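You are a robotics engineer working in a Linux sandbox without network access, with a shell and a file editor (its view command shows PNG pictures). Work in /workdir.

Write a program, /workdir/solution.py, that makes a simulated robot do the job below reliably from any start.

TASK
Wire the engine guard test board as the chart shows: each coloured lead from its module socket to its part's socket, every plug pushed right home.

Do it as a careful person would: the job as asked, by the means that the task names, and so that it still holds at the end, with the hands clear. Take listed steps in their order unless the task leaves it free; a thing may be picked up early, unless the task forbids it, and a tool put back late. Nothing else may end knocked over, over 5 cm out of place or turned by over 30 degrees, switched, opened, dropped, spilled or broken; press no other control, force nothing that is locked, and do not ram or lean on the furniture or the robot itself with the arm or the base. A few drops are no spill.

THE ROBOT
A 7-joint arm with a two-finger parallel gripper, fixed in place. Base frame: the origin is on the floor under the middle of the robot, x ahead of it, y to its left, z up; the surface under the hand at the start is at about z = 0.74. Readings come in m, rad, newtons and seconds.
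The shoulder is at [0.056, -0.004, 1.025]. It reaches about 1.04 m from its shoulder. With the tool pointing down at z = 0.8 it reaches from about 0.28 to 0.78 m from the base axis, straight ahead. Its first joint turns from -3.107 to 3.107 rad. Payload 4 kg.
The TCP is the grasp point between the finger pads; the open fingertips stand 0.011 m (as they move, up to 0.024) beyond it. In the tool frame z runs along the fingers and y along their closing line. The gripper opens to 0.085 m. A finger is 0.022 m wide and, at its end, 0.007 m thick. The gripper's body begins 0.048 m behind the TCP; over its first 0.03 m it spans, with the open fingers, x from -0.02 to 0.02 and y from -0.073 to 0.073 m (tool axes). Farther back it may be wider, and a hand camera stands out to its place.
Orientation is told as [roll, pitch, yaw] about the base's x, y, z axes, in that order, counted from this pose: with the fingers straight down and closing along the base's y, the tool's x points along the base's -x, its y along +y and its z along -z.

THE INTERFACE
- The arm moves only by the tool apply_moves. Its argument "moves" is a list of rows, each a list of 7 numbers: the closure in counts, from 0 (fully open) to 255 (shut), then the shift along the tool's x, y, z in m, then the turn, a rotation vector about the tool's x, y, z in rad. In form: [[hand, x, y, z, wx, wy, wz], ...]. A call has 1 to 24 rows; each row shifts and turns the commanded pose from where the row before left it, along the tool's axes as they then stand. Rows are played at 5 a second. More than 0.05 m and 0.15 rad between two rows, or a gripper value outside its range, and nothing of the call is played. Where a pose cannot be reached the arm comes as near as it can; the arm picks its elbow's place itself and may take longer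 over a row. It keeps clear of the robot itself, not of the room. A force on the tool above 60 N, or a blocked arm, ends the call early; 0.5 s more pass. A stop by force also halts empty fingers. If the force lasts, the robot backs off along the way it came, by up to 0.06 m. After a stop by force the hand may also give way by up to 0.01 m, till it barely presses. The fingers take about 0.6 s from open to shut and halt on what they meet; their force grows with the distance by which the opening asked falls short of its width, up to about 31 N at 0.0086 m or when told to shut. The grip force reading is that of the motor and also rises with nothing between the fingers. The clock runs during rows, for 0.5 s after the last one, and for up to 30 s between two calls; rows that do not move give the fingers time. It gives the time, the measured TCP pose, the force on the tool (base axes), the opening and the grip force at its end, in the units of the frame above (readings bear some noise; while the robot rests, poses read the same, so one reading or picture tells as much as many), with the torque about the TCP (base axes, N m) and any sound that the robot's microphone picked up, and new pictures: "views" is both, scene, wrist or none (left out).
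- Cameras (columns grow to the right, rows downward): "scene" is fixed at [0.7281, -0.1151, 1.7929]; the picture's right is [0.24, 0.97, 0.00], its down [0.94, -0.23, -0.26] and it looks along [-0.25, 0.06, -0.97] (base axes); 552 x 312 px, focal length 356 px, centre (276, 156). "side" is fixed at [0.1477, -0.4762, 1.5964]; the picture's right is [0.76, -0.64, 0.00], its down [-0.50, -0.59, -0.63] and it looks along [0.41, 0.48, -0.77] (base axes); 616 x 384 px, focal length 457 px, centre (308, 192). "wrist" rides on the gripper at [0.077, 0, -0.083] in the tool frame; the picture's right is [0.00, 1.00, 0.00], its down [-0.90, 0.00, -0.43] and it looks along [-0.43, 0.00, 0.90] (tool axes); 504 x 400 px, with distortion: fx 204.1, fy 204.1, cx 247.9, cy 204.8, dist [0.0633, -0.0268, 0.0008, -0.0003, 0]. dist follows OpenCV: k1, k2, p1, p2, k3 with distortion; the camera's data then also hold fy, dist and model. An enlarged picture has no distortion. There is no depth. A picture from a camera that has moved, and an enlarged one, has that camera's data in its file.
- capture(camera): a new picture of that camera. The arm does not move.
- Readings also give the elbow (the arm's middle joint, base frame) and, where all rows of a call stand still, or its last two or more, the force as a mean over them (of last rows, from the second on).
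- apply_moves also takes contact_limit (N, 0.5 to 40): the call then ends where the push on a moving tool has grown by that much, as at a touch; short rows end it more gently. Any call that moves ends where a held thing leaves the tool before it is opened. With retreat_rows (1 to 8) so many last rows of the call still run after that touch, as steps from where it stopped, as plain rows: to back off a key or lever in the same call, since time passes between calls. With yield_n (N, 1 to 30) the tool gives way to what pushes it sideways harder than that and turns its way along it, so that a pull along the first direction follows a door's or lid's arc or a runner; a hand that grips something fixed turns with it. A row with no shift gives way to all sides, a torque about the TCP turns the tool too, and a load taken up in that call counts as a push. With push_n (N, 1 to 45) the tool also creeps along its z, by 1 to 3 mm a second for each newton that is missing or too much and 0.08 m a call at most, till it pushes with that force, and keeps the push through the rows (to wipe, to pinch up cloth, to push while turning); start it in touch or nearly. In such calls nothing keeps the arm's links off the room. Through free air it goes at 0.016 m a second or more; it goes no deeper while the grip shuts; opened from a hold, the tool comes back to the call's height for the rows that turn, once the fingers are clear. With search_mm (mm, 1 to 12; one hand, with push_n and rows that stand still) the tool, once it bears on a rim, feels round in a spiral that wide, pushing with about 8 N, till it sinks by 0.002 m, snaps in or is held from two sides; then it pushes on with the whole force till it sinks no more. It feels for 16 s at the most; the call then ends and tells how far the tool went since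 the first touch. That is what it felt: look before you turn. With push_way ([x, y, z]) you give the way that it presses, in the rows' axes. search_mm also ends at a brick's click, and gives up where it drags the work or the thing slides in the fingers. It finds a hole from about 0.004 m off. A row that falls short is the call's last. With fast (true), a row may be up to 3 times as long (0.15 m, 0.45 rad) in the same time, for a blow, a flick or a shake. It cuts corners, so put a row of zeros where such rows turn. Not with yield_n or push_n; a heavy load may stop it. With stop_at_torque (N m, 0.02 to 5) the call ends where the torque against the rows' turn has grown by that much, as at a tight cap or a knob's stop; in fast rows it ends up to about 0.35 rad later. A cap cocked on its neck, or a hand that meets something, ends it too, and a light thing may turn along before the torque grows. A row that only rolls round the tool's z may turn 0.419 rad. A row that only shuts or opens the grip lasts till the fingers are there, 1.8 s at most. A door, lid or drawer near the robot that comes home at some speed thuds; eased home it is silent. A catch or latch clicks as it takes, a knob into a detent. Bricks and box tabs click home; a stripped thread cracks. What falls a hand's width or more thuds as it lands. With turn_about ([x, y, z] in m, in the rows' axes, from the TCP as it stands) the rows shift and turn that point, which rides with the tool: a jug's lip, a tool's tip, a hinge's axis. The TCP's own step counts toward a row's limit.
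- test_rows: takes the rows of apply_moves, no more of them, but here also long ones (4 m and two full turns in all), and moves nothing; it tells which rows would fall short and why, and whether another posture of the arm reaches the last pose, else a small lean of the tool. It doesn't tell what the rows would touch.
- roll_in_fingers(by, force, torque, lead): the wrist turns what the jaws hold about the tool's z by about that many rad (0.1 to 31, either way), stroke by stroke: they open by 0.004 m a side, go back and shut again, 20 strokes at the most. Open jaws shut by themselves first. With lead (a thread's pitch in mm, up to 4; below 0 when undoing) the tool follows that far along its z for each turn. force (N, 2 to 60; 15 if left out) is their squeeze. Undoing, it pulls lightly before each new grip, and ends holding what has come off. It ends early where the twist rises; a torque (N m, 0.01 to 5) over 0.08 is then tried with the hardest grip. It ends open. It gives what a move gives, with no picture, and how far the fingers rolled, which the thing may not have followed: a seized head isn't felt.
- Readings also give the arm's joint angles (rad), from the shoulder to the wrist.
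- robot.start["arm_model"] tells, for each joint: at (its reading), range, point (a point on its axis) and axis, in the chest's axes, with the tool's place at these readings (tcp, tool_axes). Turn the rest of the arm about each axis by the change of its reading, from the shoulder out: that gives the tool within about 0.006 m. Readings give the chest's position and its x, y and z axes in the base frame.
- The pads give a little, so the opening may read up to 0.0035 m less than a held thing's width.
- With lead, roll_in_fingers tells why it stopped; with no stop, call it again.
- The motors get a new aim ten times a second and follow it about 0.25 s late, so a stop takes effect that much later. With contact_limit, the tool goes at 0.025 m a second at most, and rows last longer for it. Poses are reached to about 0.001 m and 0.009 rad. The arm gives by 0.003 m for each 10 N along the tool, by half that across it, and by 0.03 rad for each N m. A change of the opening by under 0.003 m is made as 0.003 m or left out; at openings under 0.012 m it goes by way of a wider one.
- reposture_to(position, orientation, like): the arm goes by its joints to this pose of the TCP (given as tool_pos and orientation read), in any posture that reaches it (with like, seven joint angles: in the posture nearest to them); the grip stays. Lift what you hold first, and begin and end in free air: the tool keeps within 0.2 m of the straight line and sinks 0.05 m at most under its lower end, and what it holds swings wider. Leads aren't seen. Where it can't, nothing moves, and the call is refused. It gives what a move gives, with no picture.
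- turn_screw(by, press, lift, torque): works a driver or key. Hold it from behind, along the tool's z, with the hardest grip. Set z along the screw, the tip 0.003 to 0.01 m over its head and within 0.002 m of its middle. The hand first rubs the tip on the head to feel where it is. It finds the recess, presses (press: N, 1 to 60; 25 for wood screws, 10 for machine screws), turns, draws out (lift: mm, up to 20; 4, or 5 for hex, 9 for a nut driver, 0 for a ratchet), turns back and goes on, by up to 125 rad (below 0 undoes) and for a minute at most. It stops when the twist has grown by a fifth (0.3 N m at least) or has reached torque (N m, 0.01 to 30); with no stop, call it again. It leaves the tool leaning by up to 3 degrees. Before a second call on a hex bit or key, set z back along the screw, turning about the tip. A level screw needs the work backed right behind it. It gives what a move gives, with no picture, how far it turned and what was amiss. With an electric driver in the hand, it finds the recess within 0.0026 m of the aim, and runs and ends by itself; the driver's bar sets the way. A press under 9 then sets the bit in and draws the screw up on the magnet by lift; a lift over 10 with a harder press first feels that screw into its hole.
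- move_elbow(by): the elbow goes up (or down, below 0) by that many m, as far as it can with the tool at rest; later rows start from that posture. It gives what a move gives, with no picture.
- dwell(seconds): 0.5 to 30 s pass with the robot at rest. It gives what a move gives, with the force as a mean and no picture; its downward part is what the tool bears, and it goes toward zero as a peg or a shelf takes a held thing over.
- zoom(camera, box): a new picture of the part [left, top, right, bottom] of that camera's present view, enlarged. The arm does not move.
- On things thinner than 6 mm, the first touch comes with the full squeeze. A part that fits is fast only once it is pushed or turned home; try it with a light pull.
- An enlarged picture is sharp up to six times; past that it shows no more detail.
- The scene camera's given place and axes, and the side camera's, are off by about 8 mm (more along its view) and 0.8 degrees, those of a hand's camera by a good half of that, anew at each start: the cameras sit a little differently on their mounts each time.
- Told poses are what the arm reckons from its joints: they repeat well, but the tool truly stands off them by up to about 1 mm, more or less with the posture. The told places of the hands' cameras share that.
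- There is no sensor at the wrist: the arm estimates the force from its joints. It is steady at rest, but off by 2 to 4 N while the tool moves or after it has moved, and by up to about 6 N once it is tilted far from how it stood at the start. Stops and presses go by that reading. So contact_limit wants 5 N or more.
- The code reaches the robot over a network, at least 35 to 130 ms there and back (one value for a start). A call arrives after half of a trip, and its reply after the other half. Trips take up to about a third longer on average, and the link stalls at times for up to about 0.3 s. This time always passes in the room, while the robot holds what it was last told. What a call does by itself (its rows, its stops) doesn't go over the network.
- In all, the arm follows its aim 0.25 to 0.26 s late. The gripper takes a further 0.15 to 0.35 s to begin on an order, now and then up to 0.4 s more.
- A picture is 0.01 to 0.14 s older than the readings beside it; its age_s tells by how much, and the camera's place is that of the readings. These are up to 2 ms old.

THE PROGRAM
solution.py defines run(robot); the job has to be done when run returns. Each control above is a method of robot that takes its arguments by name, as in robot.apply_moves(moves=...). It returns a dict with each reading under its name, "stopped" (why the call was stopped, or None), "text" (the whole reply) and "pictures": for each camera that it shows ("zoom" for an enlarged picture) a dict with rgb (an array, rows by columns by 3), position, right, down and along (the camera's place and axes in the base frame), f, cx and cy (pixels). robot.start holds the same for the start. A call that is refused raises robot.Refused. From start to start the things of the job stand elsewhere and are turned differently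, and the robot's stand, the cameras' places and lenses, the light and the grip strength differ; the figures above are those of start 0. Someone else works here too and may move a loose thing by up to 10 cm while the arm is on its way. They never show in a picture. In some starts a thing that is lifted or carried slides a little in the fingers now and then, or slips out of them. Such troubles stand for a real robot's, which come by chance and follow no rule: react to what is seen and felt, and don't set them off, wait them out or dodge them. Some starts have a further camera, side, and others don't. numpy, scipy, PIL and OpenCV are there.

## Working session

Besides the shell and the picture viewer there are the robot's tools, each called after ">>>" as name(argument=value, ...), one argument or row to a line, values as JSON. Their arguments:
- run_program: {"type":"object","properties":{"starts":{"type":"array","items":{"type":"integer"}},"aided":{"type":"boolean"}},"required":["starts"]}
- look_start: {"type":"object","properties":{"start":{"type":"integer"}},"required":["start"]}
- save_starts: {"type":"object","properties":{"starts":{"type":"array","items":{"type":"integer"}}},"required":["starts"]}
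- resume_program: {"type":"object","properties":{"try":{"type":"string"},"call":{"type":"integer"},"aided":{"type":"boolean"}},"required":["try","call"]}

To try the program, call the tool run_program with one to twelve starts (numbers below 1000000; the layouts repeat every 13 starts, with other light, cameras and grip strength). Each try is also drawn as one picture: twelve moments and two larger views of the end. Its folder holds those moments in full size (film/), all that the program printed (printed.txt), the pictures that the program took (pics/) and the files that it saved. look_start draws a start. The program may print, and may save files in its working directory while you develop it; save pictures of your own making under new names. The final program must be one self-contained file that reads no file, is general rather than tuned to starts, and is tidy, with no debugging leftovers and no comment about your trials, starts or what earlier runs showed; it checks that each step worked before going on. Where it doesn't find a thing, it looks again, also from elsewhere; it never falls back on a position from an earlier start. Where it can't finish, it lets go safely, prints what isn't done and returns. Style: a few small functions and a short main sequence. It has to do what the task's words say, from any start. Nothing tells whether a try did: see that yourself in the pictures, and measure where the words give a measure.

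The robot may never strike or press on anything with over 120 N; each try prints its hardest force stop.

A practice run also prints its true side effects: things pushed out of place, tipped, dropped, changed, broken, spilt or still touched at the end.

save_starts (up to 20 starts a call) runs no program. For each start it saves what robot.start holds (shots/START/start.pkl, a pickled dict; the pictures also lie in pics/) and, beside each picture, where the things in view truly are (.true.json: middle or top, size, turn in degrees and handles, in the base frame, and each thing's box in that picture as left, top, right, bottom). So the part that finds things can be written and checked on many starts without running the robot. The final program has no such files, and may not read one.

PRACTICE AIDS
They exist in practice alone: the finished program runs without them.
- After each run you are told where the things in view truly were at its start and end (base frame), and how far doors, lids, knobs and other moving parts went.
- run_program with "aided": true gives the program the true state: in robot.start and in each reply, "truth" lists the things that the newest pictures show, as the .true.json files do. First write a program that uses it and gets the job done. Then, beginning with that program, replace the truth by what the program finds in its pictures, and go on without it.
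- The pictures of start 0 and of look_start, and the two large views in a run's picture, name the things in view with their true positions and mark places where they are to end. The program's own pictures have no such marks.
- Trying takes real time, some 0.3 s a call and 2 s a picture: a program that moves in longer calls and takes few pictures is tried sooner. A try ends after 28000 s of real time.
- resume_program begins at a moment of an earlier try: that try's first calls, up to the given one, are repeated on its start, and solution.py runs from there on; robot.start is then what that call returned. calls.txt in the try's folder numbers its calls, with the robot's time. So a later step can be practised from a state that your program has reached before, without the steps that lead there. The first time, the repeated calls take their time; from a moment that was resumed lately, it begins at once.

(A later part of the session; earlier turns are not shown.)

View /workdir/my/a.png

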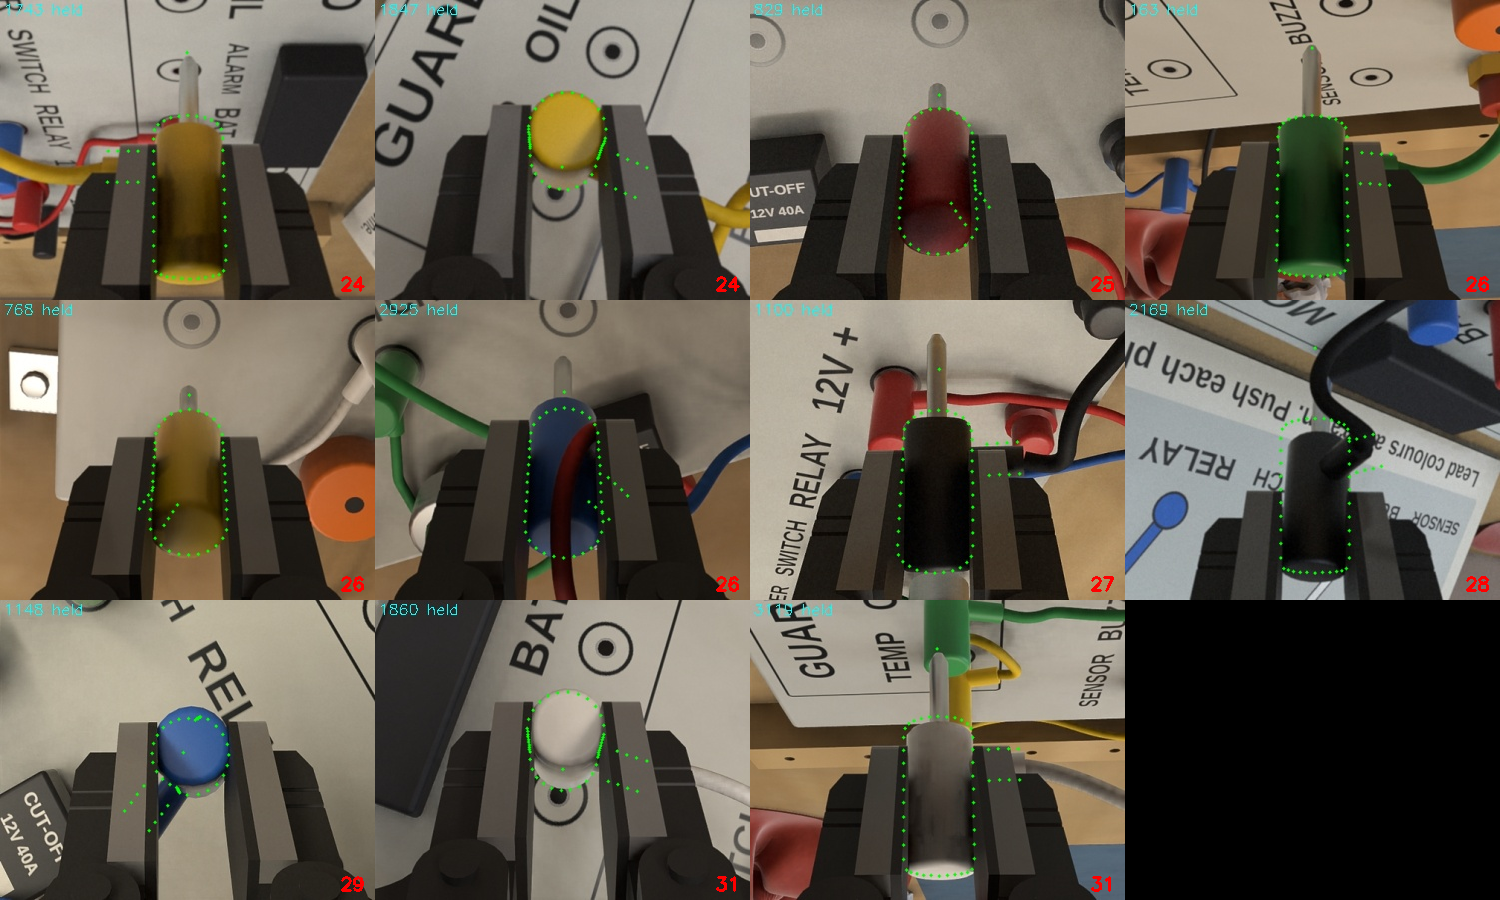

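```bash
cd /workdir; wc -l src/*.py; cat src/a*.py src/b*.py
```

```text
  158 src/a_head.py
  155 src/b_arm.py
   72 src/c_view.py
  205 src/d_board.py
  229 src/e_plug.py
  230 src/f_plan.py
  213 src/g_act.py
 1262 total
"""Wires the engine guard test board as its chart shows."""
import contextlib
import functools
import itertools
from collections import namedtuple

import cv2
import numpy as np
from scipy.optimize import least_squares
from scipy.spatial.transform import Rotation

UP = np.array([0.0, 0.0, 1.0])
TOOL_DOWN = np.diag([-1.0, 1.0, -1.0])
SHOULDER = np.array([0.056, -0.004, 1.025])
UPPER_ARM, FOREARM, HAND_LENGTH = 0.421, 0.314, 0.310
TABLE_Z = 0.74
WIDE_OPEN = 0.085

# The board's frame: origin on its top, between the racks; x towards the chart, y to the left.
BOARD_HEIGHT = 0.03
SOCKETS = np.array([[x, (2.5 - i) * pitch, 0.0] for x, pitch in ((0.015, 0.046), (-0.06, 0.056)) for i in range(6)])
MODULE_SOCKETS, PART_SOCKETS = range(6), range(6, 12)
RING_RADIUS = 0.0081
RACK_HOLES = np.array([[0.042 * (i - 2.5), y, -0.005] for y in (0.232, -0.232) for i in range(6)])
# Fixed things as (low corner, high corner, the lead colours that they could be mistaken for).
FIXTURES = [((-0.13, -0.18, -0.03), (0.09, 0.18, 0.0), "white"),
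            ((0.051, -0.042, 0.0), (0.08, 0.042, 0.016), "black"),
            ((-0.126, 0.217, -0.03), (0.126, 0.247, -0.005), ""),
            ((-0.126, -0.247, -0.03), (0.126, -0.217, -0.005), "")]
FIXTURES += [((-0.108 - r, y - r, 0.0), (-0.108 + r, y + r, h), alike) for y, r, h, alike in (
    (0.14, 0.011, 0.03, "red yellow"), (0.084, 0.015, 0.018, "red yellow"), (0.028, 0.013, 0.026, "green white black"),
    (-0.028, 0.014, 0.024, "black white"), (-0.084, 0.009, 0.018, "red"), (-0.14, 0.009, 0.018, "black"))]
FIXTURES += [((x - 0.012, y - 0.011, -0.03), (x + 0.012, y + 0.011, -0.027), "white black")
             for x in (-0.1, 0.06) for y in (0.191, -0.191)]
TABLE = ((-0.42, -0.51, -0.1), (0.37, 0.6, -BOARD_HEIGHT), "")
SURROUNDINGS = [((-0.7, -0.7, 0), (0.7, -0.5, 1.0), ""), ((0.36, -0.7, 0), (0.7, 0.7, 1.0), ""),
                ((0.0, 0.44, 0), (0.7, 0.7, 0.01), "")]
SHELF = (0.11, 0.61)
MAP_HALF = 0.7
TILES = ((-0.25, 0.0), (-0.22, 0.28), (0.07, 0.28), (0.0, 0.0), (0.07, -0.28), (-0.22, -0.28))

# The chart's frame: origin amid its dots; x up the sheet, y to the left, z out of the sheet.
CHART_DOTS = np.array([[x, (2.5 - i) * pitch, 0.0] for x, pitch in ((0.0615, 0.0575), (-0.0615, 0.0655)) for i in range(6)])
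CHART_SHEET = ((-0.146, -0.203, -0.004), (0.168, 0.203, 0.0), "yellow green white red blue black")

# A plug's frame: origin where the pin leaves the body; z along the pin, x along the cord's sleeve.
PLUG_RADIUS, PLUG_LENGTH, PIN_LENGTH = 0.007, 0.028, 0.018
SLEEVE_Z, SLEEVE_RADIUS, SLEEVE_END = -0.008, 0.003, 0.017
PLUG_MIDDLE = np.array([0.0, 0.0, -PLUG_LENGTH / 2])
PIN_TIP = np.array([0.0, 0.0, PIN_LENGTH])
PLUG_GRIP, CORD_GRIP = (0.0122, 0.0148), (0.001, 0.006)
SLANTS = (0, 18, -18, 34, -34, 38, -38, 45, -45, 55, -55, 70, -70, 90, -90, 110, -110)
RELEASE_OPENING, HOVER = 0.024, 0.1
FEELING = 0.001 * np.array([(0, 0), (2.5, 0), (-2.5, 0), (0, 2.5), (0, -2.5), (0, 0), (5, 0), (-5, 0),
                            (2.5, 2.5), (-2.5, -2.5), (2.5, -2.5), (-2.5, 2.5), (7.5, 0), (-7.5, 0)])
MOST_STEPS, LAY_COST = 60, 34

COLOURS = ("yellow", "green", "white", "red", "blue", "black")
HUES = {"yellow": (39.5, 65, 0.56), "green": (85, 170, 0.24), "red": (-25, 17, 0.48), "blue": (205, 245, 0.32)}


def unit(v):
    return v / np.maximum(np.linalg.norm(v, axis=-1, keepdims=True), 1e-12)


def turn(vector):
    return Rotation.from_rotvec(vector).as_matrix()


def wrapped(angle):
    return (angle + np.pi) % (2 * np.pi) - np.pi


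def heading(v):
    return np.arctan2(v[1], v[0])


def level(angle):
    return np.array([np.cos(angle), np.sin(angle), 0.0])


class Frame(namedtuple("Frame", "at axes")):
    """A place with its axes as columns."""

    def point(self, local):
        return self.at + np.asarray(local) @ self.axes.T

    def local(self, points):
        return (np.asarray(points) - self.at) @ self.axes

    def times(self, inner):
        return Frame(self.point(inner.at), self.axes @ inner.axes)

    def inverse(self):
        return Frame(-self.at @ self.axes, self.axes.T)

    def moved(self, shift):
        return Frame(self.at + shift, self.axes)

    def nudged(self, change):
        """Shifted by change[:3] and turned by change[3:], along its own axes."""
        return Frame(self.point(change[:3]), self.axes @ turn(change[3:]))

    def change_to(self, other):
        return np.r_[self.local(other.at), Rotation.from_matrix(self.axes.T @ other.axes).as_rotvec()]


CHART_PLACE = Frame(np.array([0.22, 0.0, 0.096]), turn([0.0, -np.radians(60), 0.0]))


class Box(namedtuple("Box", "frame low high alike", defaults=[""])):
    """A block between two corners in a frame."""

    def distance(self, points):
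        local = self.frame.local(points)
        beyond = np.maximum(self.low - local, local - self.high)
        return np.linalg.norm(np.maximum(beyond, 0), axis=-1) + np.minimum(beyond.max(-1), 0)

    def hit(self, eye, rays, margin=0.0):
        """How far each ray goes till it meets the block."""
        start, slope = self.frame.local(eye), 1 / (rays @ self.frame.axes + 1e-12)
        one, other = (self.low - start - margin) * slope, (self.high - start + margin) * slope
        enter, leave = np.minimum(one, other).max(-1), np.maximum(one, other).min(-1)
        return np.where((enter < leave) & (enter > 0), enter, np.inf)


def fingertip(width):
    """How far the fingertips stand beyond the TCP at this opening."""
    return np.sqrt(0.057 ** 2 - (width / 2 - 0.005) ** 2) - 0.033


def hand_boxes(tool, width):
    """The fingers, then the rest of the hand and the wrist."""
    tip, y = fingertip(width), width / 2
    finger = [((-0.011, y, tip - 0.008), (0.011, y + 0.008, tip)),
              ((-0.011, y, tip - 0.038), (0.011, y + 0.014, tip - 0.008)),
              ((-0.014, y - 0.002, tip - 0.05), (0.014, y + 0.03, tip - 0.038))]
    finger += [((a[0], -b[1], a[2]), (b[0], -a[1], b[2])) for a, b in finger]
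    rest = [((-0.02, -0.06 - y / 3, -0.085), (0.02, 0.06 + y / 3, tip - 0.055)),
            ((-0.04, -0.04, -0.15), (0.04, 0.04, -0.088)), ((-0.056, -0.02, -0.12), (-0.036, 0.02, -0.078)),
            ((0.062, -0.015, -0.108), (0.094, 0.015, -0.078)), ((0.035, -0.045, -0.168), (0.08, 0.045, -0.138)),
            ((-0.046, -0.046, -0.36), (0.046, 0.046, -0.15))]
    return [Box(tool, low, high) for low, high in finger + rest]


@functools.lru_cache
def hand_points(width):
    """Points on the fingers, and on the rest of the hand with a margin round it, in the tool's frame."""
    clouds = []
    for index, box in enumerate(hand_boxes(None, width)):
        margin, pitch = (0.0, 0.004) if index < 6 else (0.004, 0.012)
        low, high = np.array(box.low) - margin, np.array(box.high) + margin
        ticks = [np.linspace(a, b, int(np.ceil((b - a) / pitch)) + 1) for a, b in zip(low, high)]
        grid = np.stack(np.meshgrid(*ticks), -1).reshape(-1, 3)
        clouds.append(grid[(np.isclose(grid, low) | np.isclose(grid, high)).any(1)])
    return np.concatenate(clouds[:6]), np.concatenate(clouds[6:])


# ---------------------------------------------------------------- the arm

def tool_axes(lean, spin):
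    """Tool axes for a lean (level rotation vector) and a spin (0: the camera stands on the far side)."""
    return turn([lean[0], lean[1], 0.0]) @ turn(UP * (spin + np.pi)) @ TOOL_DOWN


def tilted(way, lean):
    """Tool axes with the camera on the side `way` and the fingers pointing that way by `lean`."""
    return tool_axes(-lean * level(way + np.pi / 2), way)


PARKED = Frame(np.array([0.53, 0.0, 1.03]), tilted(0.0, 0.6))


def lean_and_spin(pose):
    """The inverse of tool_axes, with the spin on the side that the last joint can reach."""
    z = pose.axes[:, 2]
    lean = unit(np.cross(-UP, z)) * np.arccos(np.clip(-z[2], -1, 1))
    bearing = heading(pose.at - HAND_LENGTH * z - SHOULDER * [0, 1, 1])
    return lean[:2], bearing + wrapped(heading(turn(-lean) @ pose.axes[:, 0]) - bearing)


def posture(pose):
    """Joint angles with the elbow straight up, and the room left to the arm's limits (below 0: out of reach)."""
    wrist = pose.at - HAND_LENGTH * pose.axes[:, 2] - SHOULDER
    reach = np.linalg.norm(wrist)
    bend = np.arccos(np.clip((reach ** 2 - UPPER_ARM ** 2 - FOREARM ** 2) / (2 * UPPER_ARM * FOREARM), -1, 1))
    raised = np.arccos(wrist[2] / reach) - np.arctan2(FOREARM * np.sin(bend), UPPER_ARM + FOREARM * np.cos(bend))
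    hand = (turn(UP * heading(wrist)) @ turn([0, raised + bend, 0])).T @ pose.axes
    twist, fold = np.arctan2(hand[1, 2], hand[0, 2]), np.arccos(np.clip(hand[2, 2], -1, 1))
    room = min(10 * (0.715 - reach), 2.45 - bend, 1.97 - fold, 4 * wrist[0] - 0.2)
    return [heading(wrist), raised, 0.0, bend, twist, fold, np.arctan2(hand[2, 1], hand[2, 0])], room


def in_reach(pose):
    return posture(pose)[1] > 0 and abs(wrapped(lean_and_spin(pose)[1] - heading(pose.at))) < 2.75


def leaning_poses(point, local, spin):
    """Tool poses in reach that have their point `local` at `point`, leaning more and more towards the robot."""
    for lean in np.arange(0.0, 1.2, 0.06):
        axes = tool_axes(-lean * level(heading(point) + np.pi / 2), spin)
        pose = Frame(point - axes @ local, axes)
        if posture(pose)[1] > 0.05:
            yield pose


def path(poses, step):
    """Poses on straight lines from each of these to the next, beginning and ending gently."""
    between = []
    for start, end in zip(poses, poses[1:]):
        (lean0, spin0), (lean1, spin1) = lean_and_spin(start), lean_and_spin(end)
        swing = np.linalg.norm(lean1 - lean0) + abs(spin1 - spin0)
        count = int(np.ceil(max(np.linalg.norm(end.at - start.at) / step, swing / 0.14, 1e-3)))
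        parts = np.cumsum(np.convolve(np.ones(count), np.ones(min(count, 3))))
        between += [Frame(start.at + t * (end.at - start.at),
                          tool_axes(lean0 + t * (lean1 - lean0), spin0 + t * (spin1 - spin0))) for t in parts / parts[-1]]
    return between


class Arm:
    """The robot with its newest reading."""

    def __init__(self, robot):
        self.robot, self.reading, self.closure, self.heard = robot, robot.start, 0, set()
        self.lens = robot.start["pictures"]["wrist"]
        self.told_mount = self.pose.inverse().times(camera_frame(self.lens))
        self.aim, self.mount_error = self.pose, np.zeros(6)

    @property
    def pose(self):
        axes = Rotation.from_euler("xyz", self.reading["orientation"]).as_matrix() @ TOOL_DOWN
        return Frame(np.array(self.reading["tool_pos"]), axes)

    @property
    def width(self):
        return self.reading["gripper_width"]

    @property
    def holding(self):
        return self.closure == 255 and self.width > CORD_GRIP[0]

    @property
    def force(self):
        return np.array(self.reading.get("mean force", self.reading["force"]))

    @property
    def mount(self):
        return self.told_mount.nudged(self.mount_error)

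    def rows(self, poses):
        steps = [a.inverse().times(b) for a, b in zip([self.aim] + poses, poses)]
        return [[self.closure, *s.at.tolist(), *Rotation.from_matrix(s.axes).as_rotvec().tolist()] for s in steps]

    def play(self, poses, bearing=False, **options):
        """Moves through the poses; tells whether the last one was reached. The aim follows the readings,
        unless the tool is bearing on something."""
        for first in range(0, len(poses), 24):
            part = poses[first:first + 24]
            self.reading = self.robot.apply_moves(moves=self.rows(part), **options)
            self.heard |= {sound for sound in ("snap", "pop") if sound in self.reading["text"]}
            if self.reading["stopped"] or "out of reach" in self.reading["text"]:
                self.aim = self.pose
                return False
            gap = part[-1].change_to(self.pose)
            self.aim = part[-1].nudged(gap * (0 if bearing else 0.4 if np.linalg.norm(gap[:3]) < 0.0015 else 1))
        return True

    def go(self, *goals, step=0.045, rest=1, **options):
        return self.play(path([self.aim, *goals], step) + [goals[-1]] * rest, **options)

    def can(self, goals):
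        """Whether the arm could go through these poses from where it stands."""
        poses = path([self.aim, *goals], 0.045)
        some = [poses[i] for i in np.unique(np.linspace(0, len(poses) - 1, 24).round().astype(int))]
        try:
            return "would fall short" not in self.robot.test_rows(moves=self.rows(some))
        except self.robot.Refused:
            return False

    def stay(self, rows=2, **options):
        return self.play([self.aim] * rows, **options)

    def open_to(self, width):
        self.closure = int(np.clip(round(255 - 3000 * width), 0, 255))
        self.stay()

    def repose(self, pose):
        """Goes to the pose by its joints, elbow up."""
        angles = Rotation.from_matrix(pose.axes @ TOOL_DOWN).as_euler("xyz")
        with contextlib.suppress(self.robot.Refused):
            self.reading = self.robot.reposture_to(position=pose.at.tolist(), orientation=angles.tolist(),
                                                   like=[float(q) for q in posture(pose)[0]])
        self.aim = self.pose

    def zoom(self, point, span):
        """An enlarged wrist picture, `span` wide round `point`."""
        x, y, z = self.pose.times(self.mount).local(point)
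        rows, columns = self.lens["rgb"].shape[:2]
        bulge = 1 + self.lens["dist"][0] * min((x * x + y * y) / z ** 2, 1)
        middle = np.array([self.lens["cx"], self.lens["cy"]]) + self.lens["f"] * bulge * np.array([x, y]) / z
        size = np.array([1.0, rows / columns]) * np.clip(self.lens["f"] * span / z, columns / 6, columns * 0.6)
        corner = np.clip(middle - size / 2, 0, [columns, rows] - size)
        reply = self.robot.zoom(camera="wrist", box=[int(n) for n in (*corner, *(corner + size))])
        return View(reply["pictures"]["zoom"], self.mount_error, self.pose, self.width)

    def viewing_poses(self, point, eye, span):
        """Tool poses with the camera at `eye` and `span` round `point` in its sight."""
        for spin in (0.0, 1.3, -1.3, 2.2, -2.2):
            for pose in leaning_poses(eye, self.mount.at, spin):
                x, y, z = pose.times(self.mount).local(point)
                if abs(x) + span / 2 < 1.15 * z and 0.4 * span - 0.95 * z < y < 0.2 * z:
                    yield pose
```

```bash
cd /workdir; cat src/c*.py src/d*.py
```

```text
# ---------------------------------------------------------------- pictures

def camera_frame(picture):
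    axes = np.column_stack([picture["right"], picture["down"], picture["along"]])
    return Frame(np.array(picture["position"]), Rotation.from_matrix(axes).as_matrix())


class View:
    """An enlarged wrist picture with the pose and opening of the hand that took it."""

    def __init__(self, picture, mount_error, tool, width):
        self.rgb, self.f = picture["rgb"], picture["f"]
        self.middle = np.array([picture["cx"], picture["cy"]]) - 0.5
        self.told, self.tool, self.width = camera_frame(picture), tool, width
        self.camera = self.told.nudged(mount_error)

    def project(self, points, camera=None):
        local = (camera or self.camera).local(points)
        return self.middle + self.f * local[..., :2] / np.maximum(local[..., 2:], 1e-3)

    def ray(self, pixels):
        slopes = (np.asarray(pixels) - self.middle) / self.f
        return unit(np.concatenate([slopes, np.ones_like(slopes[..., :1])], -1) @ self.camera.axes.T)

    def at_height(self, pixels, z):
        ray = self.ray(pixels)
        return self.camera.at + ray * (z - self.camera.at[2]) / ray[..., 2:]

    def sample(self, image, points, outside=0.0):
        """The image's values at an array (rows, ..., 3) of points in the room."""
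        pixels = self.project(points).astype(np.float32).reshape(len(points), -1, 2)
        values = cv2.remap(image, pixels, None, cv2.INTER_LINEAR, borderValue=(outside,) * 3)
        return values.reshape(points.shape[:-1] + image.shape[2:])

    def ranges(self, boxes, margin=0.0):
        """For each pixel, how far off the nearest of the boxes is."""
        rows, columns = self.rgb.shape[:2]
        rays = self.ray(np.stack(np.meshgrid(np.arange(0.5, columns, 2), np.arange(0.5, rows, 2)), -1))
        nearest = np.min([np.full(rays.shape[:2], 9.0)] + [b.hit(self.camera.at, rays, margin) for b in boxes], 0)
        return cv2.resize(nearest.astype(np.float32), (columns, rows), interpolation=cv2.INTER_NEAREST)

    def balanced(self, grey):
        return cv2.GaussianBlur(self.rgb.astype(np.float32) / grey.astype(np.float32), (0, 0), 1)


def ramp(x, edge, width):
    return np.clip((x - edge) / width + 0.5, 0, 1)


def likeness(image, colour):
    """How much each pixel (0 to 1) looks like this lead colour; the board's grey is 1 in the image."""
    hue, saturation, value = np.moveaxis(cv2.cvtColor(image, cv2.COLOR_RGB2HSV), -1, 0)
    if colour == "black":
        return ramp(-value, -0.56, 0.14) * ramp(-saturation * value / (value + 0.08), -0.18, 0.1)
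    if colour == "white":
        return ramp(value, 0.58, 0.15) * ramp(-saturation, -0.21, 0.1)
    low, high, vivid = HUES[colour]
    hue = (hue + 60) % 360 - 60
    return ramp(hue, low, 4) * ramp(-hue, -high, 8) * ramp(saturation, vivid, 0.12) * ramp(value, 0.15, 0.1)


def thickness(mask):
    """For each pixel of a mask, the distance to its edge."""
    solid = cv2.morphologyEx((mask > 0.5).astype(np.uint8), cv2.MORPH_CLOSE, np.ones((3, 3), np.uint8))
    return cv2.distanceTransform(solid, cv2.DIST_L2, 5)


def plane_grid(middle, half, pitch):
    x, y = np.meshgrid(*[np.arange(-h, h, pitch) for h in half], indexing="ij")
    return middle + np.stack([x, y, 0 * x], -1)


# ---------------------------------------------------------------- the board

def find_rings(view, middle, half, pitch):
    """Centres of the socket rings, dark or glaring, on the level plane through `middle`."""
    grid = plane_grid(middle, half, pitch)
    grey = view.sample(view.rgb.mean(2, dtype=np.float32), grid, np.nan)
    n = int(0.0105 / pitch)
    radius = np.hypot(*np.mgrid[-n:n + 1, -n:n + 1]) * pitch
    inked = np.maximum(0.0022 - radius, 0.0005 - abs(radius - RING_RADIUS))
    pattern = cv2.GaussianBlur(np.clip(inked / pitch + 0.5, 0, 1).astype(np.float32), (0, 0), 1)
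    unseen = cv2.dilate(np.isnan(grey).astype(np.uint8), np.ones_like(pattern, np.uint8))[n:-n, n:-n]
    match = abs(cv2.matchTemplate(np.nan_to_num(grey), pattern, cv2.TM_CCOEFF_NORMED)) * (1 - unseen)
    peaks = (match == cv2.dilate(match, np.ones_like(pattern, np.uint8))) & (match > 0.55)
    rings = []
    for i, j in np.argwhere(peaks[1:-1, 1:-1]) + 1:
        fine = [(c - a) / (2 * (2 * b - a - c) + 1e-9) for a, b, c in (match[i - 1:i + 2, j], match[i, j - 1:j + 2])]
        rings.append(grid[i + n, j + n] + pitch * np.array([*fine, 0.0]))
    return np.array(rings).reshape(-1, 3)


def match_sockets(rings):
    """The board frame that puts the most sockets on these rings, or None."""
    best, most = None, 7
    for (a, b), (p, q) in itertools.product(itertools.combinations(rings, 2), itertools.permutations(SOCKETS, 2)):
        length = np.linalg.norm(q - p)
        if length > 0.12 and abs(np.linalg.norm(b - a) / length - 1) < 0.04:
            axes = turn(UP * (heading(b - a) - heading(q - p)))
            board = Frame((a + b - axes @ (p + q)) / 2, axes)
            gaps = np.linalg.norm(board.point(SOCKETS)[:, None] - rings, axis=2).min(1)
            score = np.sum(np.clip(1.2 - gaps / 0.012, 0, 1))
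            if score > most:
                best, most = board, score
    return best


def spot_board(arm):
    """The board's rough frame, from a search over the table."""
    for height, x, y in itertools.product((0.36, 0.28), (0.62, 0.72, 0.52), (-0.05, 0.1, -0.2)):
        middle = np.array([x, y, TABLE_Z + BOARD_HEIGHT])
        arm.go(next(arm.viewing_poses(middle, middle + [-0.03, 0.0, height], 1.3 * height), arm.aim), rest=2)
        board = match_sockets(find_rings(arm.zoom(middle, 1.3 * height), middle, (0.22, 0.28), 0.0007))
        if board:
            return board
    return None


def fit_board(arm, board):
    """Fits the board's frame and the wrist camera's mounting to the sockets, seen from all sides."""
    seen, views = [], []
    middle = board.point(SOCKETS.mean(0))
    for lean, spin, aside in (((0, 0), 0, 0.13), ((0, 0), 0, -0.13), ((0, -0.2), 1.5, -0.06), ((0.45, -0.2), 1.5, 0),
                              ((0, -0.6), 2.3, 0), ((0, -0.45), 0, 0), ((0, -0.2), -1.5, 0.06), ((-0.45, -0.2), -1.5, 0)):
        axes, aim = tool_axes(lean, spin), middle + aside * board.axes[:, 1]
        arm.go(Frame(aim - axes @ (arm.mount.at + [-0.05, 0.0, 0.24]), axes), rest=3)
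        view = arm.zoom((aim + middle) / 2, 0.3)
        views.append(view)
        for ring in find_rings(view, middle, (0.17, 0.17), 0.0004):
            gaps = np.linalg.norm(board.point(SOCKETS) - ring, axis=1)
            if gaps.min() < 0.021:
                seen.append((view, SOCKETS[gaps.argmin()], view.project(ring)))

    def placed(x):
        return board.nudged(np.r_[x[:3], 0.0, 0.0, x[3]])

    def misfit(x):
        return np.concatenate([v.project(placed(x).point(s), v.told.nudged(x[4:])) - pixel for v, s, pixel in seen])

    if len(seen) < 30:
        return None, views
    fit = least_squares(misfit, np.zeros(10), loss="soft_l1", x_scale=0.01)
    fit = least_squares(misfit, fit.x, loss="cauchy", x_scale=0.01)
    arm.mount_error = fit.x[4:]
    for view in views:
        view.camera = view.told.nudged(arm.mount_error)
    return (placed(fit.x) if np.median(abs(fit.fun)) < 1.5 else None), views


class Ground(namedtuple("Ground", "board heights")):
    """A height map of what stands on the table, in the board's frame, in cells of a millimetre."""

    def cells(self, points):
        local = self.board.local(points)
        index = np.clip((local[..., :2] + MAP_HALF) * 1000, 0, len(self.heights) - 1).astype(int)
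        return index[..., 0], index[..., 1], local[..., 2]

    def room(self, points):
        """How high each point is above it."""
        i, j, z = self.cells(points)
        return z - self.heights[i, j]

    def hand_room(self, tool, width):
        return min(self.room(tool.point(points)).min() for points in hand_points(width))

    def with_balls(self, centres, radius):
        offsets = plane_grid(np.zeros(3), (radius, radius), 0.0007).reshape(-1, 3)
        offsets = offsets[np.linalg.norm(offsets, axis=1) < radius]
        offsets[:, 2] = np.sqrt(radius ** 2 - np.sum(offsets ** 2, 1))
        i, j, z = self.cells(np.reshape(centres, (-1, 1, 3)) + offsets)
        heights = self.heights.copy()
        np.maximum.at(heights, (i, j), z.astype(np.float32))
        return Ground(self.board, heights)

    def lowered(self, depth):
        return Ground(self.board, self.heights - depth)

    def widened(self, margin):
        return Ground(self.board, cv2.dilate(self.heights, np.ones((2 * int(margin * 1000) + 1,) * 2, np.uint8)))


class Bench:
    """What is known of the table: the board, the chart and where the plugs were last seen."""

    def __init__(self, board, views):
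        self.board, self.table_z = board, board.at[2] - BOARD_HEIGHT
        patch = plane_grid(board.point([-0.02, 0.0, 0.0]), (0.05, 0.1), 0.004)
        self.grey = np.nanmedian([v.sample(v.rgb.astype(np.float32), patch, np.nan) for v in views], (0, 1, 2))
        self.holes = board.point(np.r_[SOCKETS, RACK_HOLES])
        self.last_seen = {colour: [] for colour in COLOURS}
        self.wiring, self.missed, self.laid = None, [], []
        self.tiles, self.racked, self.plugged, self.unseated = {}, {}, {}, {}
        self.set_chart(board.times(CHART_PLACE))

    def set_chart(self, chart):
        self.chart = chart
        self.fixtures = [Box(self.board, *fixture) for fixture in FIXTURES + [TABLE]] + [Box(chart, *CHART_SHEET)]
        heights = np.full((int(2000 * MAP_HALF),) * 2, -BOARD_HEIGHT, np.float32)
        for low, high, _ in FIXTURES + SURROUNDINGS:
            (i, j), (k, m) = ((np.array([low[:2], high[:2]]) + MAP_HALF) * 1000).round().astype(int)
            heights[i:k, j:m] = np.maximum(heights[i:k, j:m], high[2])
        sheet = chart.point(plane_grid(np.mean(CHART_SHEET[:2], 0), np.ptp(CHART_SHEET[:2], axis=0)[:2] / 2, 0.003))
        self.bare = Ground(self.board, heights).with_balls(sheet, 0.004)
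        self.airspace = self.bare.widened(0.015)

    def partner(self, socket):
        """The socket at the other end of this one's lead."""
        return next(i for i, colour in enumerate(self.wiring) if i != socket and colour == self.wiring[socket])

    def distance(self, points):
        """How far points are from the nearest fixed thing."""
        return np.min([box.distance(points) for box in self.fixtures], 0)

    def ground(self, but=None):
        """The height map with the standing plugs, but for one at this place."""
        holes = [plug.at for plug in self.plugged.values()] + [self.board.point(RACK_HOLES[i]) for i in self.racked]
        tops = [hole + 0.022 * UP for hole in holes if but is None or np.linalg.norm((hole - but)[:2]) > 0.008]
        return self.bare.with_balls(tops, 0.01)

    def clear(self, pose):
        """Whether the open hand is well away from everything here."""
        x, _, z = self.board.local(pose.point(hand_points(WIDE_OPEN)[1])).T
        return self.airspace.hand_room(pose, WIDE_OPEN) > 0.02 and not np.any((x > SHELF[0]) & (z > SHELF[1]))


def route(arm, bench, goal):
    """Poses that lead to the goal clear of the furniture and within the arm's reach, or None."""
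    for up, back in ((0.0, 0.0), (0.05, 0.0), (0.06, 0.08), (0.1, 0.18)):
        shift = up * UP - back * bench.board.axes[:, 0]
        goals = [arm.aim.moved(shift), goal.moved(shift), goal] if up else [goal]
        if all(map(bench.clear, path([arm.aim, *goals], 0.03))) and arm.can(goals):
            return goals
    return None


def look(arm, bench, point, eye, span):
    """An enlarged picture of `point` taken from `eye`, or None if the camera can't get there."""
    for pose in itertools.islice(filter(bench.clear, arm.viewing_poses(point, eye, span)), 0, 20, 3):
        goals = route(arm, bench, pose)
        if goals and arm.go(*goals, rest=2):
            return arm.zoom(point, span)
    return None


def match_chart(bench, views):
    """The chart's frame and the colour of each of its dots, or None where the views leave doubt."""
    painted, blots, rng = [c for c in COLOURS if c != "white"], [], np.random.default_rng(0)
    for view in views:
        image, open_sight = view.balanced(bench.grey), view.ranges(hand_boxes(view.tool, view.width)[:7], 0.003) > 1
        blots.append(np.dstack([thickness(likeness(image, colour) * open_sight) for colour in painted]))

    def radii(view, blot, dots):
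        return view.sample(blot, dots) * np.linalg.norm(dots - view.camera.at, axis=-1) / view.f

    chart = bench.board.times(CHART_PLACE)
    for scale in (1.0, 0.2, 0.05):
        x, y, yaw = scale * rng.uniform(-1, 1, (3, 20000, 1)) * np.reshape([0.06, 0.1, 0.3], (3, 1, 1))
        at, axes = chart.at + np.hstack([x, y, 0 * x]), turn(yaw * UP) @ chart.axes
        dots = at[:, None] + CHART_DOTS @ axes.transpose(0, 2, 1)
        best = sum(radii(v, cv2.GaussianBlur(b.max(-1), (0, 0), 2), dots).sum(1) for v, b in zip(views, blots)).argmax()
        chart = Frame(at[best], axes[best])
    sizes = np.max([[radii(v, b[..., k].copy(), dots[best][None])[0] for k in range(len(painted))] for v, b in zip(views, blots)], 0)
    wiring = [painted[size.argmax()] if size.max() > 0.004 else "white" for size in sizes.T]
    return (chart, wiring) if sorted(wiring[:6]) == sorted(wiring[6:]) == sorted(COLOURS) else None


def read_chart(arm, bench):
    """The lead colour that the chart shows for each socket, or None."""
    views = []
    for eye in ((-0.07, 0.0, 0.3), (-0.08, 0.1, 0.26), (-0.08, -0.1, 0.26), (-0.14, 0.0, 0.24), (-0.02, 0.0, 0.34)):
        views += filter(None, [look(arm, bench, bench.chart.at, bench.board.point(eye), 0.58)])
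        found = views and (match_chart(bench, views[-1:]) or match_chart(bench, views))
        if found:
            bench.set_chart(found[0])
            return found[1]
    return None
```

```bash
cd /workdir; cat src/e*.py
```

```text
# ---------------------------------------------------------------- finding plugs

Sighting = namedtuple("Sighting", "plug standing views")


def plug_box(plug):
    return Box(plug, (-0.008, -0.008, -PLUG_LENGTH - 0.001), (0.008, 0.008, 0.001))


def upright(hole, sleeve=0.0):
    """The frame of a plug that is home in a hole."""
    return Frame(hole, turn(UP * sleeve) @ turn([np.pi, 0.0, 0.0]))


def top_seen(view, mask, hole):
    """How much of the mask lies where the top face of a plug in this hole would be."""
    return view.sample(mask, plane_grid(hole + PLUG_LENGTH * UP, (0.0045, 0.0045), 0.001)).mean()


def outline(at, axes, eye):
    """Points on the outlines of plugs (at: n x 3, axes: n x 3 x 3) as seen from `eye`, and outward normals.
    The last eight are on the sleeve."""
    fillet, taper = 0.0011, 0.013
    arc, heights = np.linspace(0.2, np.pi - 0.2, 11)[:, None], np.linspace(-0.002, -0.026, 10)[:, None]
    at, sleeve, axis = at[:, None], axes[:, None, :, 0], axes[:, None, :, 2]
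    points, normals = [], []
    for way, z in ((1, -fillet), (-1, fillet - PLUG_LENGTH)):
        sight = unit(at + z * axis - eye)
        facing = np.sum(axis * sight, -1, keepdims=True)
        side = unit(np.cross(axis, sight))
        normal = unit(side * abs(facing) * np.cos(arc) + way * np.cross(sight, side) * np.sin(arc))
        rim = side * np.cos(arc) - way * np.sign(facing) * np.cross(side, axis) * np.sin(arc)
        points.append(at + z * axis + (PLUG_RADIUS + taper * z - fillet) * rim + fillet * normal)
        normals.append(normal)
    for line, size, middles in ((axis, PLUG_RADIUS + taper * heights, at + heights * axis),
                                (sleeve, SLEEVE_RADIUS, at + SLEEVE_Z * axis + np.linspace(0.01, 0.016, 4)[:, None] * sleeve)):
        side = unit(np.cross(line, middles - eye))
        points += [middles + size * side, middles - size * side]
        normals += [side, -side]
    return np.concatenate(points, 1), np.concatenate(normals, 1)


class Silhouette:
    """What one view shows of the plugs of one colour, but for the `known` ones."""

    def __init__(self, bench, view, colour, known=()):
        self.view, self.image = view, view.balanced(bench.grey)
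        self.free = view.ranges(bench.fixtures + hand_boxes(view.tool, view.width + 0.003)[:7])
        self.mask = likeness(self.image, colour) * (view.ranges(map(plug_box, known)) > self.free - 0.001)
        self.soft = cv2.GaussianBlur(self.mask, (0, 0), view.f / 250)

    def visible(self, points):
        return self.view.sample(self.free, points) > np.linalg.norm(points - self.view.camera.at, axis=-1) - 0.004

    def contrast(self, at, axes, gap):
        """For each plug pose and outline point, how much more of the colour lies inside than outside."""
        points, normals = outline(at, axes, self.view.camera.at)
        inside, outside = (self.view.sample(self.soft, points + g * normals) for g in (-gap, gap))
        return np.where(self.visible(points), inside * (1.25 - outside), 0.4)

    def edges(self, plug, search):
        """The outline's points and normals, how far out the picture has each edge, and how clear it is."""
        points, normals = (a[0] for a in outline(plug.at[None], plug.axes[None], self.view.camera.at))
        steps = np.arange(-search - 0.0008, search + 0.00085, 0.0001)
        lines = points[:, None] + steps[:, None] * normals[:, None]
        colours, mask = np.sqrt(self.view.sample(self.image, lines) + 0.02), self.view.sample(self.mask, lines)
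        change = colours[:, 10:-6] - colours[:, 6:-10]
        slope = np.linalg.norm(change - 0.7 * change.mean(-1, keepdims=True), axis=-1)
        clear = slope * (0.03 + mask[:, :-16]) * (1.3 - mask[:, 16:]) * (1 - 0.4 * (steps[8:-8] / search) ** 2)
        near = slope ** 4 * (abs(np.arange(slope.shape[1]) - clear.argmax(1)[:, None]) <= 3) + 1e-15
        weights = np.clip(clear.max(1) / 0.02 - 0.15, 0, 1) * self.visible(points + 0.001 * normals)
        return points, normals, near @ steps[8:-8] / near.sum(1), weights


def blobs(bench, view, colour, known=()):
    """Rough places of the things in a view that have this colour and a plug's thickness, the thickest first."""
    floor = view.ranges(bench.fixtures)
    alike = [b for b in bench.fixtures if colour in b.alike] + hand_boxes(view.tool, view.width)[:7]
    mask = likeness(view.balanced(bench.grey), colour) * (view.ranges(alike + [*map(plug_box, known)], 0.003) > floor)
    radius = thickness(mask) * (np.minimum(floor, 1) - 0.015) / view.f
    _, patch = cv2.connectedComponents((radius > 0.003).astype(np.uint8))
    radius[np.isin(patch, patch[radius > 0.016])] = 0
    radius = cv2.GaussianBlur(radius, (0, 0), 0.002 * view.f / np.median(floor))
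    places = []
    while radius.max() > 0.0036:
        row, column = np.unravel_index(radius.argmax(), radius.shape)
        places.append(view.camera.at + view.ray([column, row]) * (floor[row, column] - 0.011))
        cv2.circle(radius, (int(column), int(row)), int(0.022 * view.f / floor[row, column]), 0, -1)
    return places


def best_poses(shapes, at, axes, gap, count, part=slice(0, -8)):
    score = sum(s.contrast(at, axes, gap)[:, part].mean(1) for s in shapes)
    return [Frame(at[i], axes[i]) for i in np.argsort(-score)[:count]]


def scatter(plug, shift, swing, count, rng):
    """Poses round a plug's, turned about its middle; the first is its own."""
    noise = rng.normal(size=(count, 6)) * (np.arange(count) > 0)[:, None]
    axes = plug.axes @ turn(swing * noise[:, 3:] * [1, 1, 0])
    return plug.point(PLUG_MIDDLE) + shift * noise[:, :3] - axes @ PLUG_MIDDLE, axes


def with_sleeve(shapes, plug, flips=(0, np.pi)):
    """The same body, with its pin and sleeve on the sides where the pictures show the sleeve."""
    axes = np.array([plug.axes @ turn([flip, 0, 0]) @ turn(UP * angle)
                     for flip in flips for angle in np.arange(0, 2 * np.pi, 0.13)])
    return best_poses(shapes, plug.point(PLUG_MIDDLE) - axes @ PLUG_MIDDLE, axes, 0.0013, 1, slice(-8, None))[0]


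def snap(shapes, plug, stiffness=np.zeros((6, 6))):
    """Moves a plug's outline onto the pictures' edges, against a stiffness that holds it where it is.
    Gives the pose and the share of the edges in sight that agree."""
    start, damping = plug, np.diag([0.1] * 3 + [2e-5] * 3 + [3])
    stiffness = np.pad(stiffness, (0, 1))
    for search in (0.002, 0.002, 0.0014, 0.001, 0.001, 0.0007):
        points, normals, gaps, clear = map(np.concatenate, zip(*(s.edges(plug, search) for s in shapes)))
        normals = normals @ plug.axes
        slopes = np.c_[normals, np.cross(plug.local(points), normals), np.ones(len(gaps))]
        change, pull = np.zeros(7), stiffness @ np.r_[plug.change_to(start), 0.0]
        for _ in range(5):
            weighted = slopes.T * clear / (1 + (4 * (gaps - slopes @ change) / search) ** 2)
            change = np.linalg.solve(weighted @ slopes + damping + stiffness, weighted @ gaps + pull)
        plug = plug.nudged(change[:6])
    return plug, np.sum((abs(gaps - slopes @ change) < 0.0004) * clear) / max(len(gaps), 25 * len(shapes))


def standing_plug(shapes, hole):
    """The plug that the views show standing in this hole, or None; and how sure that is."""
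    outs = np.arange(-0.002, 0.017, 0.0005)
    scores = np.array([[top_seen(s.view, s.mask, hole + out * UP) for s in shapes] for out in outs])
    at, axes = hole + outs[:, None] * UP, np.tile(upright(hole).axes, (len(outs), 1, 1))
    plug = with_sleeve(shapes, best_poses(shapes, at, axes, 0.0012, 1, slice(11, 22))[0], [0])
    plug, agreeing = snap(shapes, plug, np.diag([20, 20, 0, 0.02, 0.02, 0]))
    return (plug, agreeing + 0.27) if scores.mean(1).max() > 0.55 and scores.min(1).max() > 0.25 and agreeing > 0.13 else (None, 0)


def lying_plug(bench, shapes, near):
    """The plug that the views show near this place, or None; and how sure that is."""
    rng = np.random.default_rng(0)
    grid = near + np.mgrid[-10:11, -10:11, -10:21].transpose(1, 2, 3, 0) * 0.002
    depth = [np.where(s.visible(grid), s.view.sample(thickness(s.mask), grid) / s.view.f
                      * np.linalg.norm(grid - s.view.camera.at, axis=-1), 0.003) for s in shapes]
    core = np.mean(np.minimum(depth, PLUG_RADIUS), 0) - 0.04 * np.linalg.norm((grid - near)[..., :2], axis=-1)
    core[bench.distance(grid) < 0.004] = -1
    middles = grid.reshape(-1, 3)[rng.choice(np.argsort(-core.ravel())[:80], 3000)]
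    axes = Rotation.random(3000, random_state=0).as_matrix()
    guesses = best_poses(shapes, middles - axes @ PLUG_MIDDLE, axes, 0.002, 5)
    for shift, swing in ((0.003, 0.2), (0.002, 0.12), (0.001, 0.08), (0.0006, 0.04)):
        guesses = [best_poses(shapes, *scatter(g, shift, swing, 100, rng), 0.0015, 1)[0] for g in guesses]
    plug, agreeing = max((snap(shapes, with_sleeve(shapes, g)) for g in guesses), key=lambda fit: fit[1])
    return (plug, agreeing) if agreeing > 0.33 else (None, 0)


def close_views(arm, bench, point, span=0.11, height=0.2):
    """Enlarged pictures of a place from four sides, each as slanting as the things round it allow."""
    views = []
    for side in (0, 1, 2, 3):
        for slant in (0.65, 0.4, 0.15):
            way = bench.board.axes @ (UP + np.tan(slant) * level(side * np.pi / 2))
            eye = point + way * max(bench.table_z + height - point[2], 0.16)
            hidden = bench.distance(point + np.arange(0.008, 0.2, 0.002)[:, None] * way).min() < 0.002
            view = None if hidden and slant > 0.2 else look(arm, bench, point, eye, span)
            if view:
                views.append(view)
                break
    return views


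def examine(arm, bench, colour, place, known):
    """A close look at a place where a plug seems to be; gives the sighting or None."""
    views = close_views(arm, bench, place)
    if len(views) < 2:
        return None
    shapes = [Silhouette(bench, view, colour, known) for view in views]
    fits = [standing_plug(shapes, hole) for hole in bench.holes if np.linalg.norm((hole - place)[:2]) < 0.025]
    plug, _ = max(fits + [lying_plug(bench, shapes, place)], key=lambda fit: fit[1])
    if plug is None or any(plug_box(other).distance(plug.point(PLUG_MIDDLE)) < 0.003 for other in known):
        return None
    return Sighting(plug, bench.distance(plug.point(PIN_TIP)) < -0.004 and plug.axes[2, 2] < -0.9, views)


def survey(arm, bench, tile):
    """Looks over one part of the table and notes which plugs stand in the holes that it shows well."""
    x, y = tile
    middle = bench.board.point([x, y, -BOARD_HEIGHT])
    view = look(arm, bench, middle, bench.board.point([x - 0.03, 0.78 * y, 0.31]), 0.44)
    if view:
        image = view.balanced(bench.grey)
        masks = {colour: likeness(image, colour) for colour in COLOURS}
        bench.tiles[tile] = view, masks
        for index, hole in enumerate(bench.board.point(RACK_HOLES)):
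            if np.linalg.norm(hole - middle) < 0.2:
                bench.racked[index] = max(COLOURS, key=lambda colour: top_seen(view, masks[colour], hole))
                if top_seen(view, masks[bench.racked[index]], hole) < 0.6:
                    del bench.racked[index]
    return view


def likely_places(bench, view, colour, known):
    """Where plugs of this colour seem to be: first those in the racks, then the loose ones in this view."""
    racked = [upright(bench.board.point(RACK_HOLES[i])) for i, c in bench.racked.items() if c == colour]
    return [plug.point(PLUG_MIDDLE) for plug in racked] + blobs(bench, view, colour, known + racked)


def find_plugs(arm, bench, colour, count):
    """Sightings of up to `count` plugs of this colour that aren't wired yet."""
    found, examined, wired = [], [], list(bench.plugged.values())

    def remoteness(tile):
        return min([np.linalg.norm(bench.board.local(p)[:2] - tile) for p in bench.last_seen[colour]], default=0)

    def places():
        yield from bench.unseated.get(colour, [])
        for tile in sorted(TILES, key=remoteness):
            view = survey(arm, bench, tile)
            yield from likely_places(bench, view, colour, wired + [s.plug for s in found])[:4] if view else []

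    for place in places():
        taken = [plug_box(s.plug).distance(place) < 0.008 for s in found]
        if not any(taken + [np.linalg.norm(place - other) < 0.012 for other in examined]):
            examined.append(place)
            found += filter(None, [examine(arm, bench, colour, place, wired + [s.plug for s in found])])
        if len(found) == count:
            break
    bench.last_seen[colour] = [s.plug.at for s in found] or examined
    return found
```

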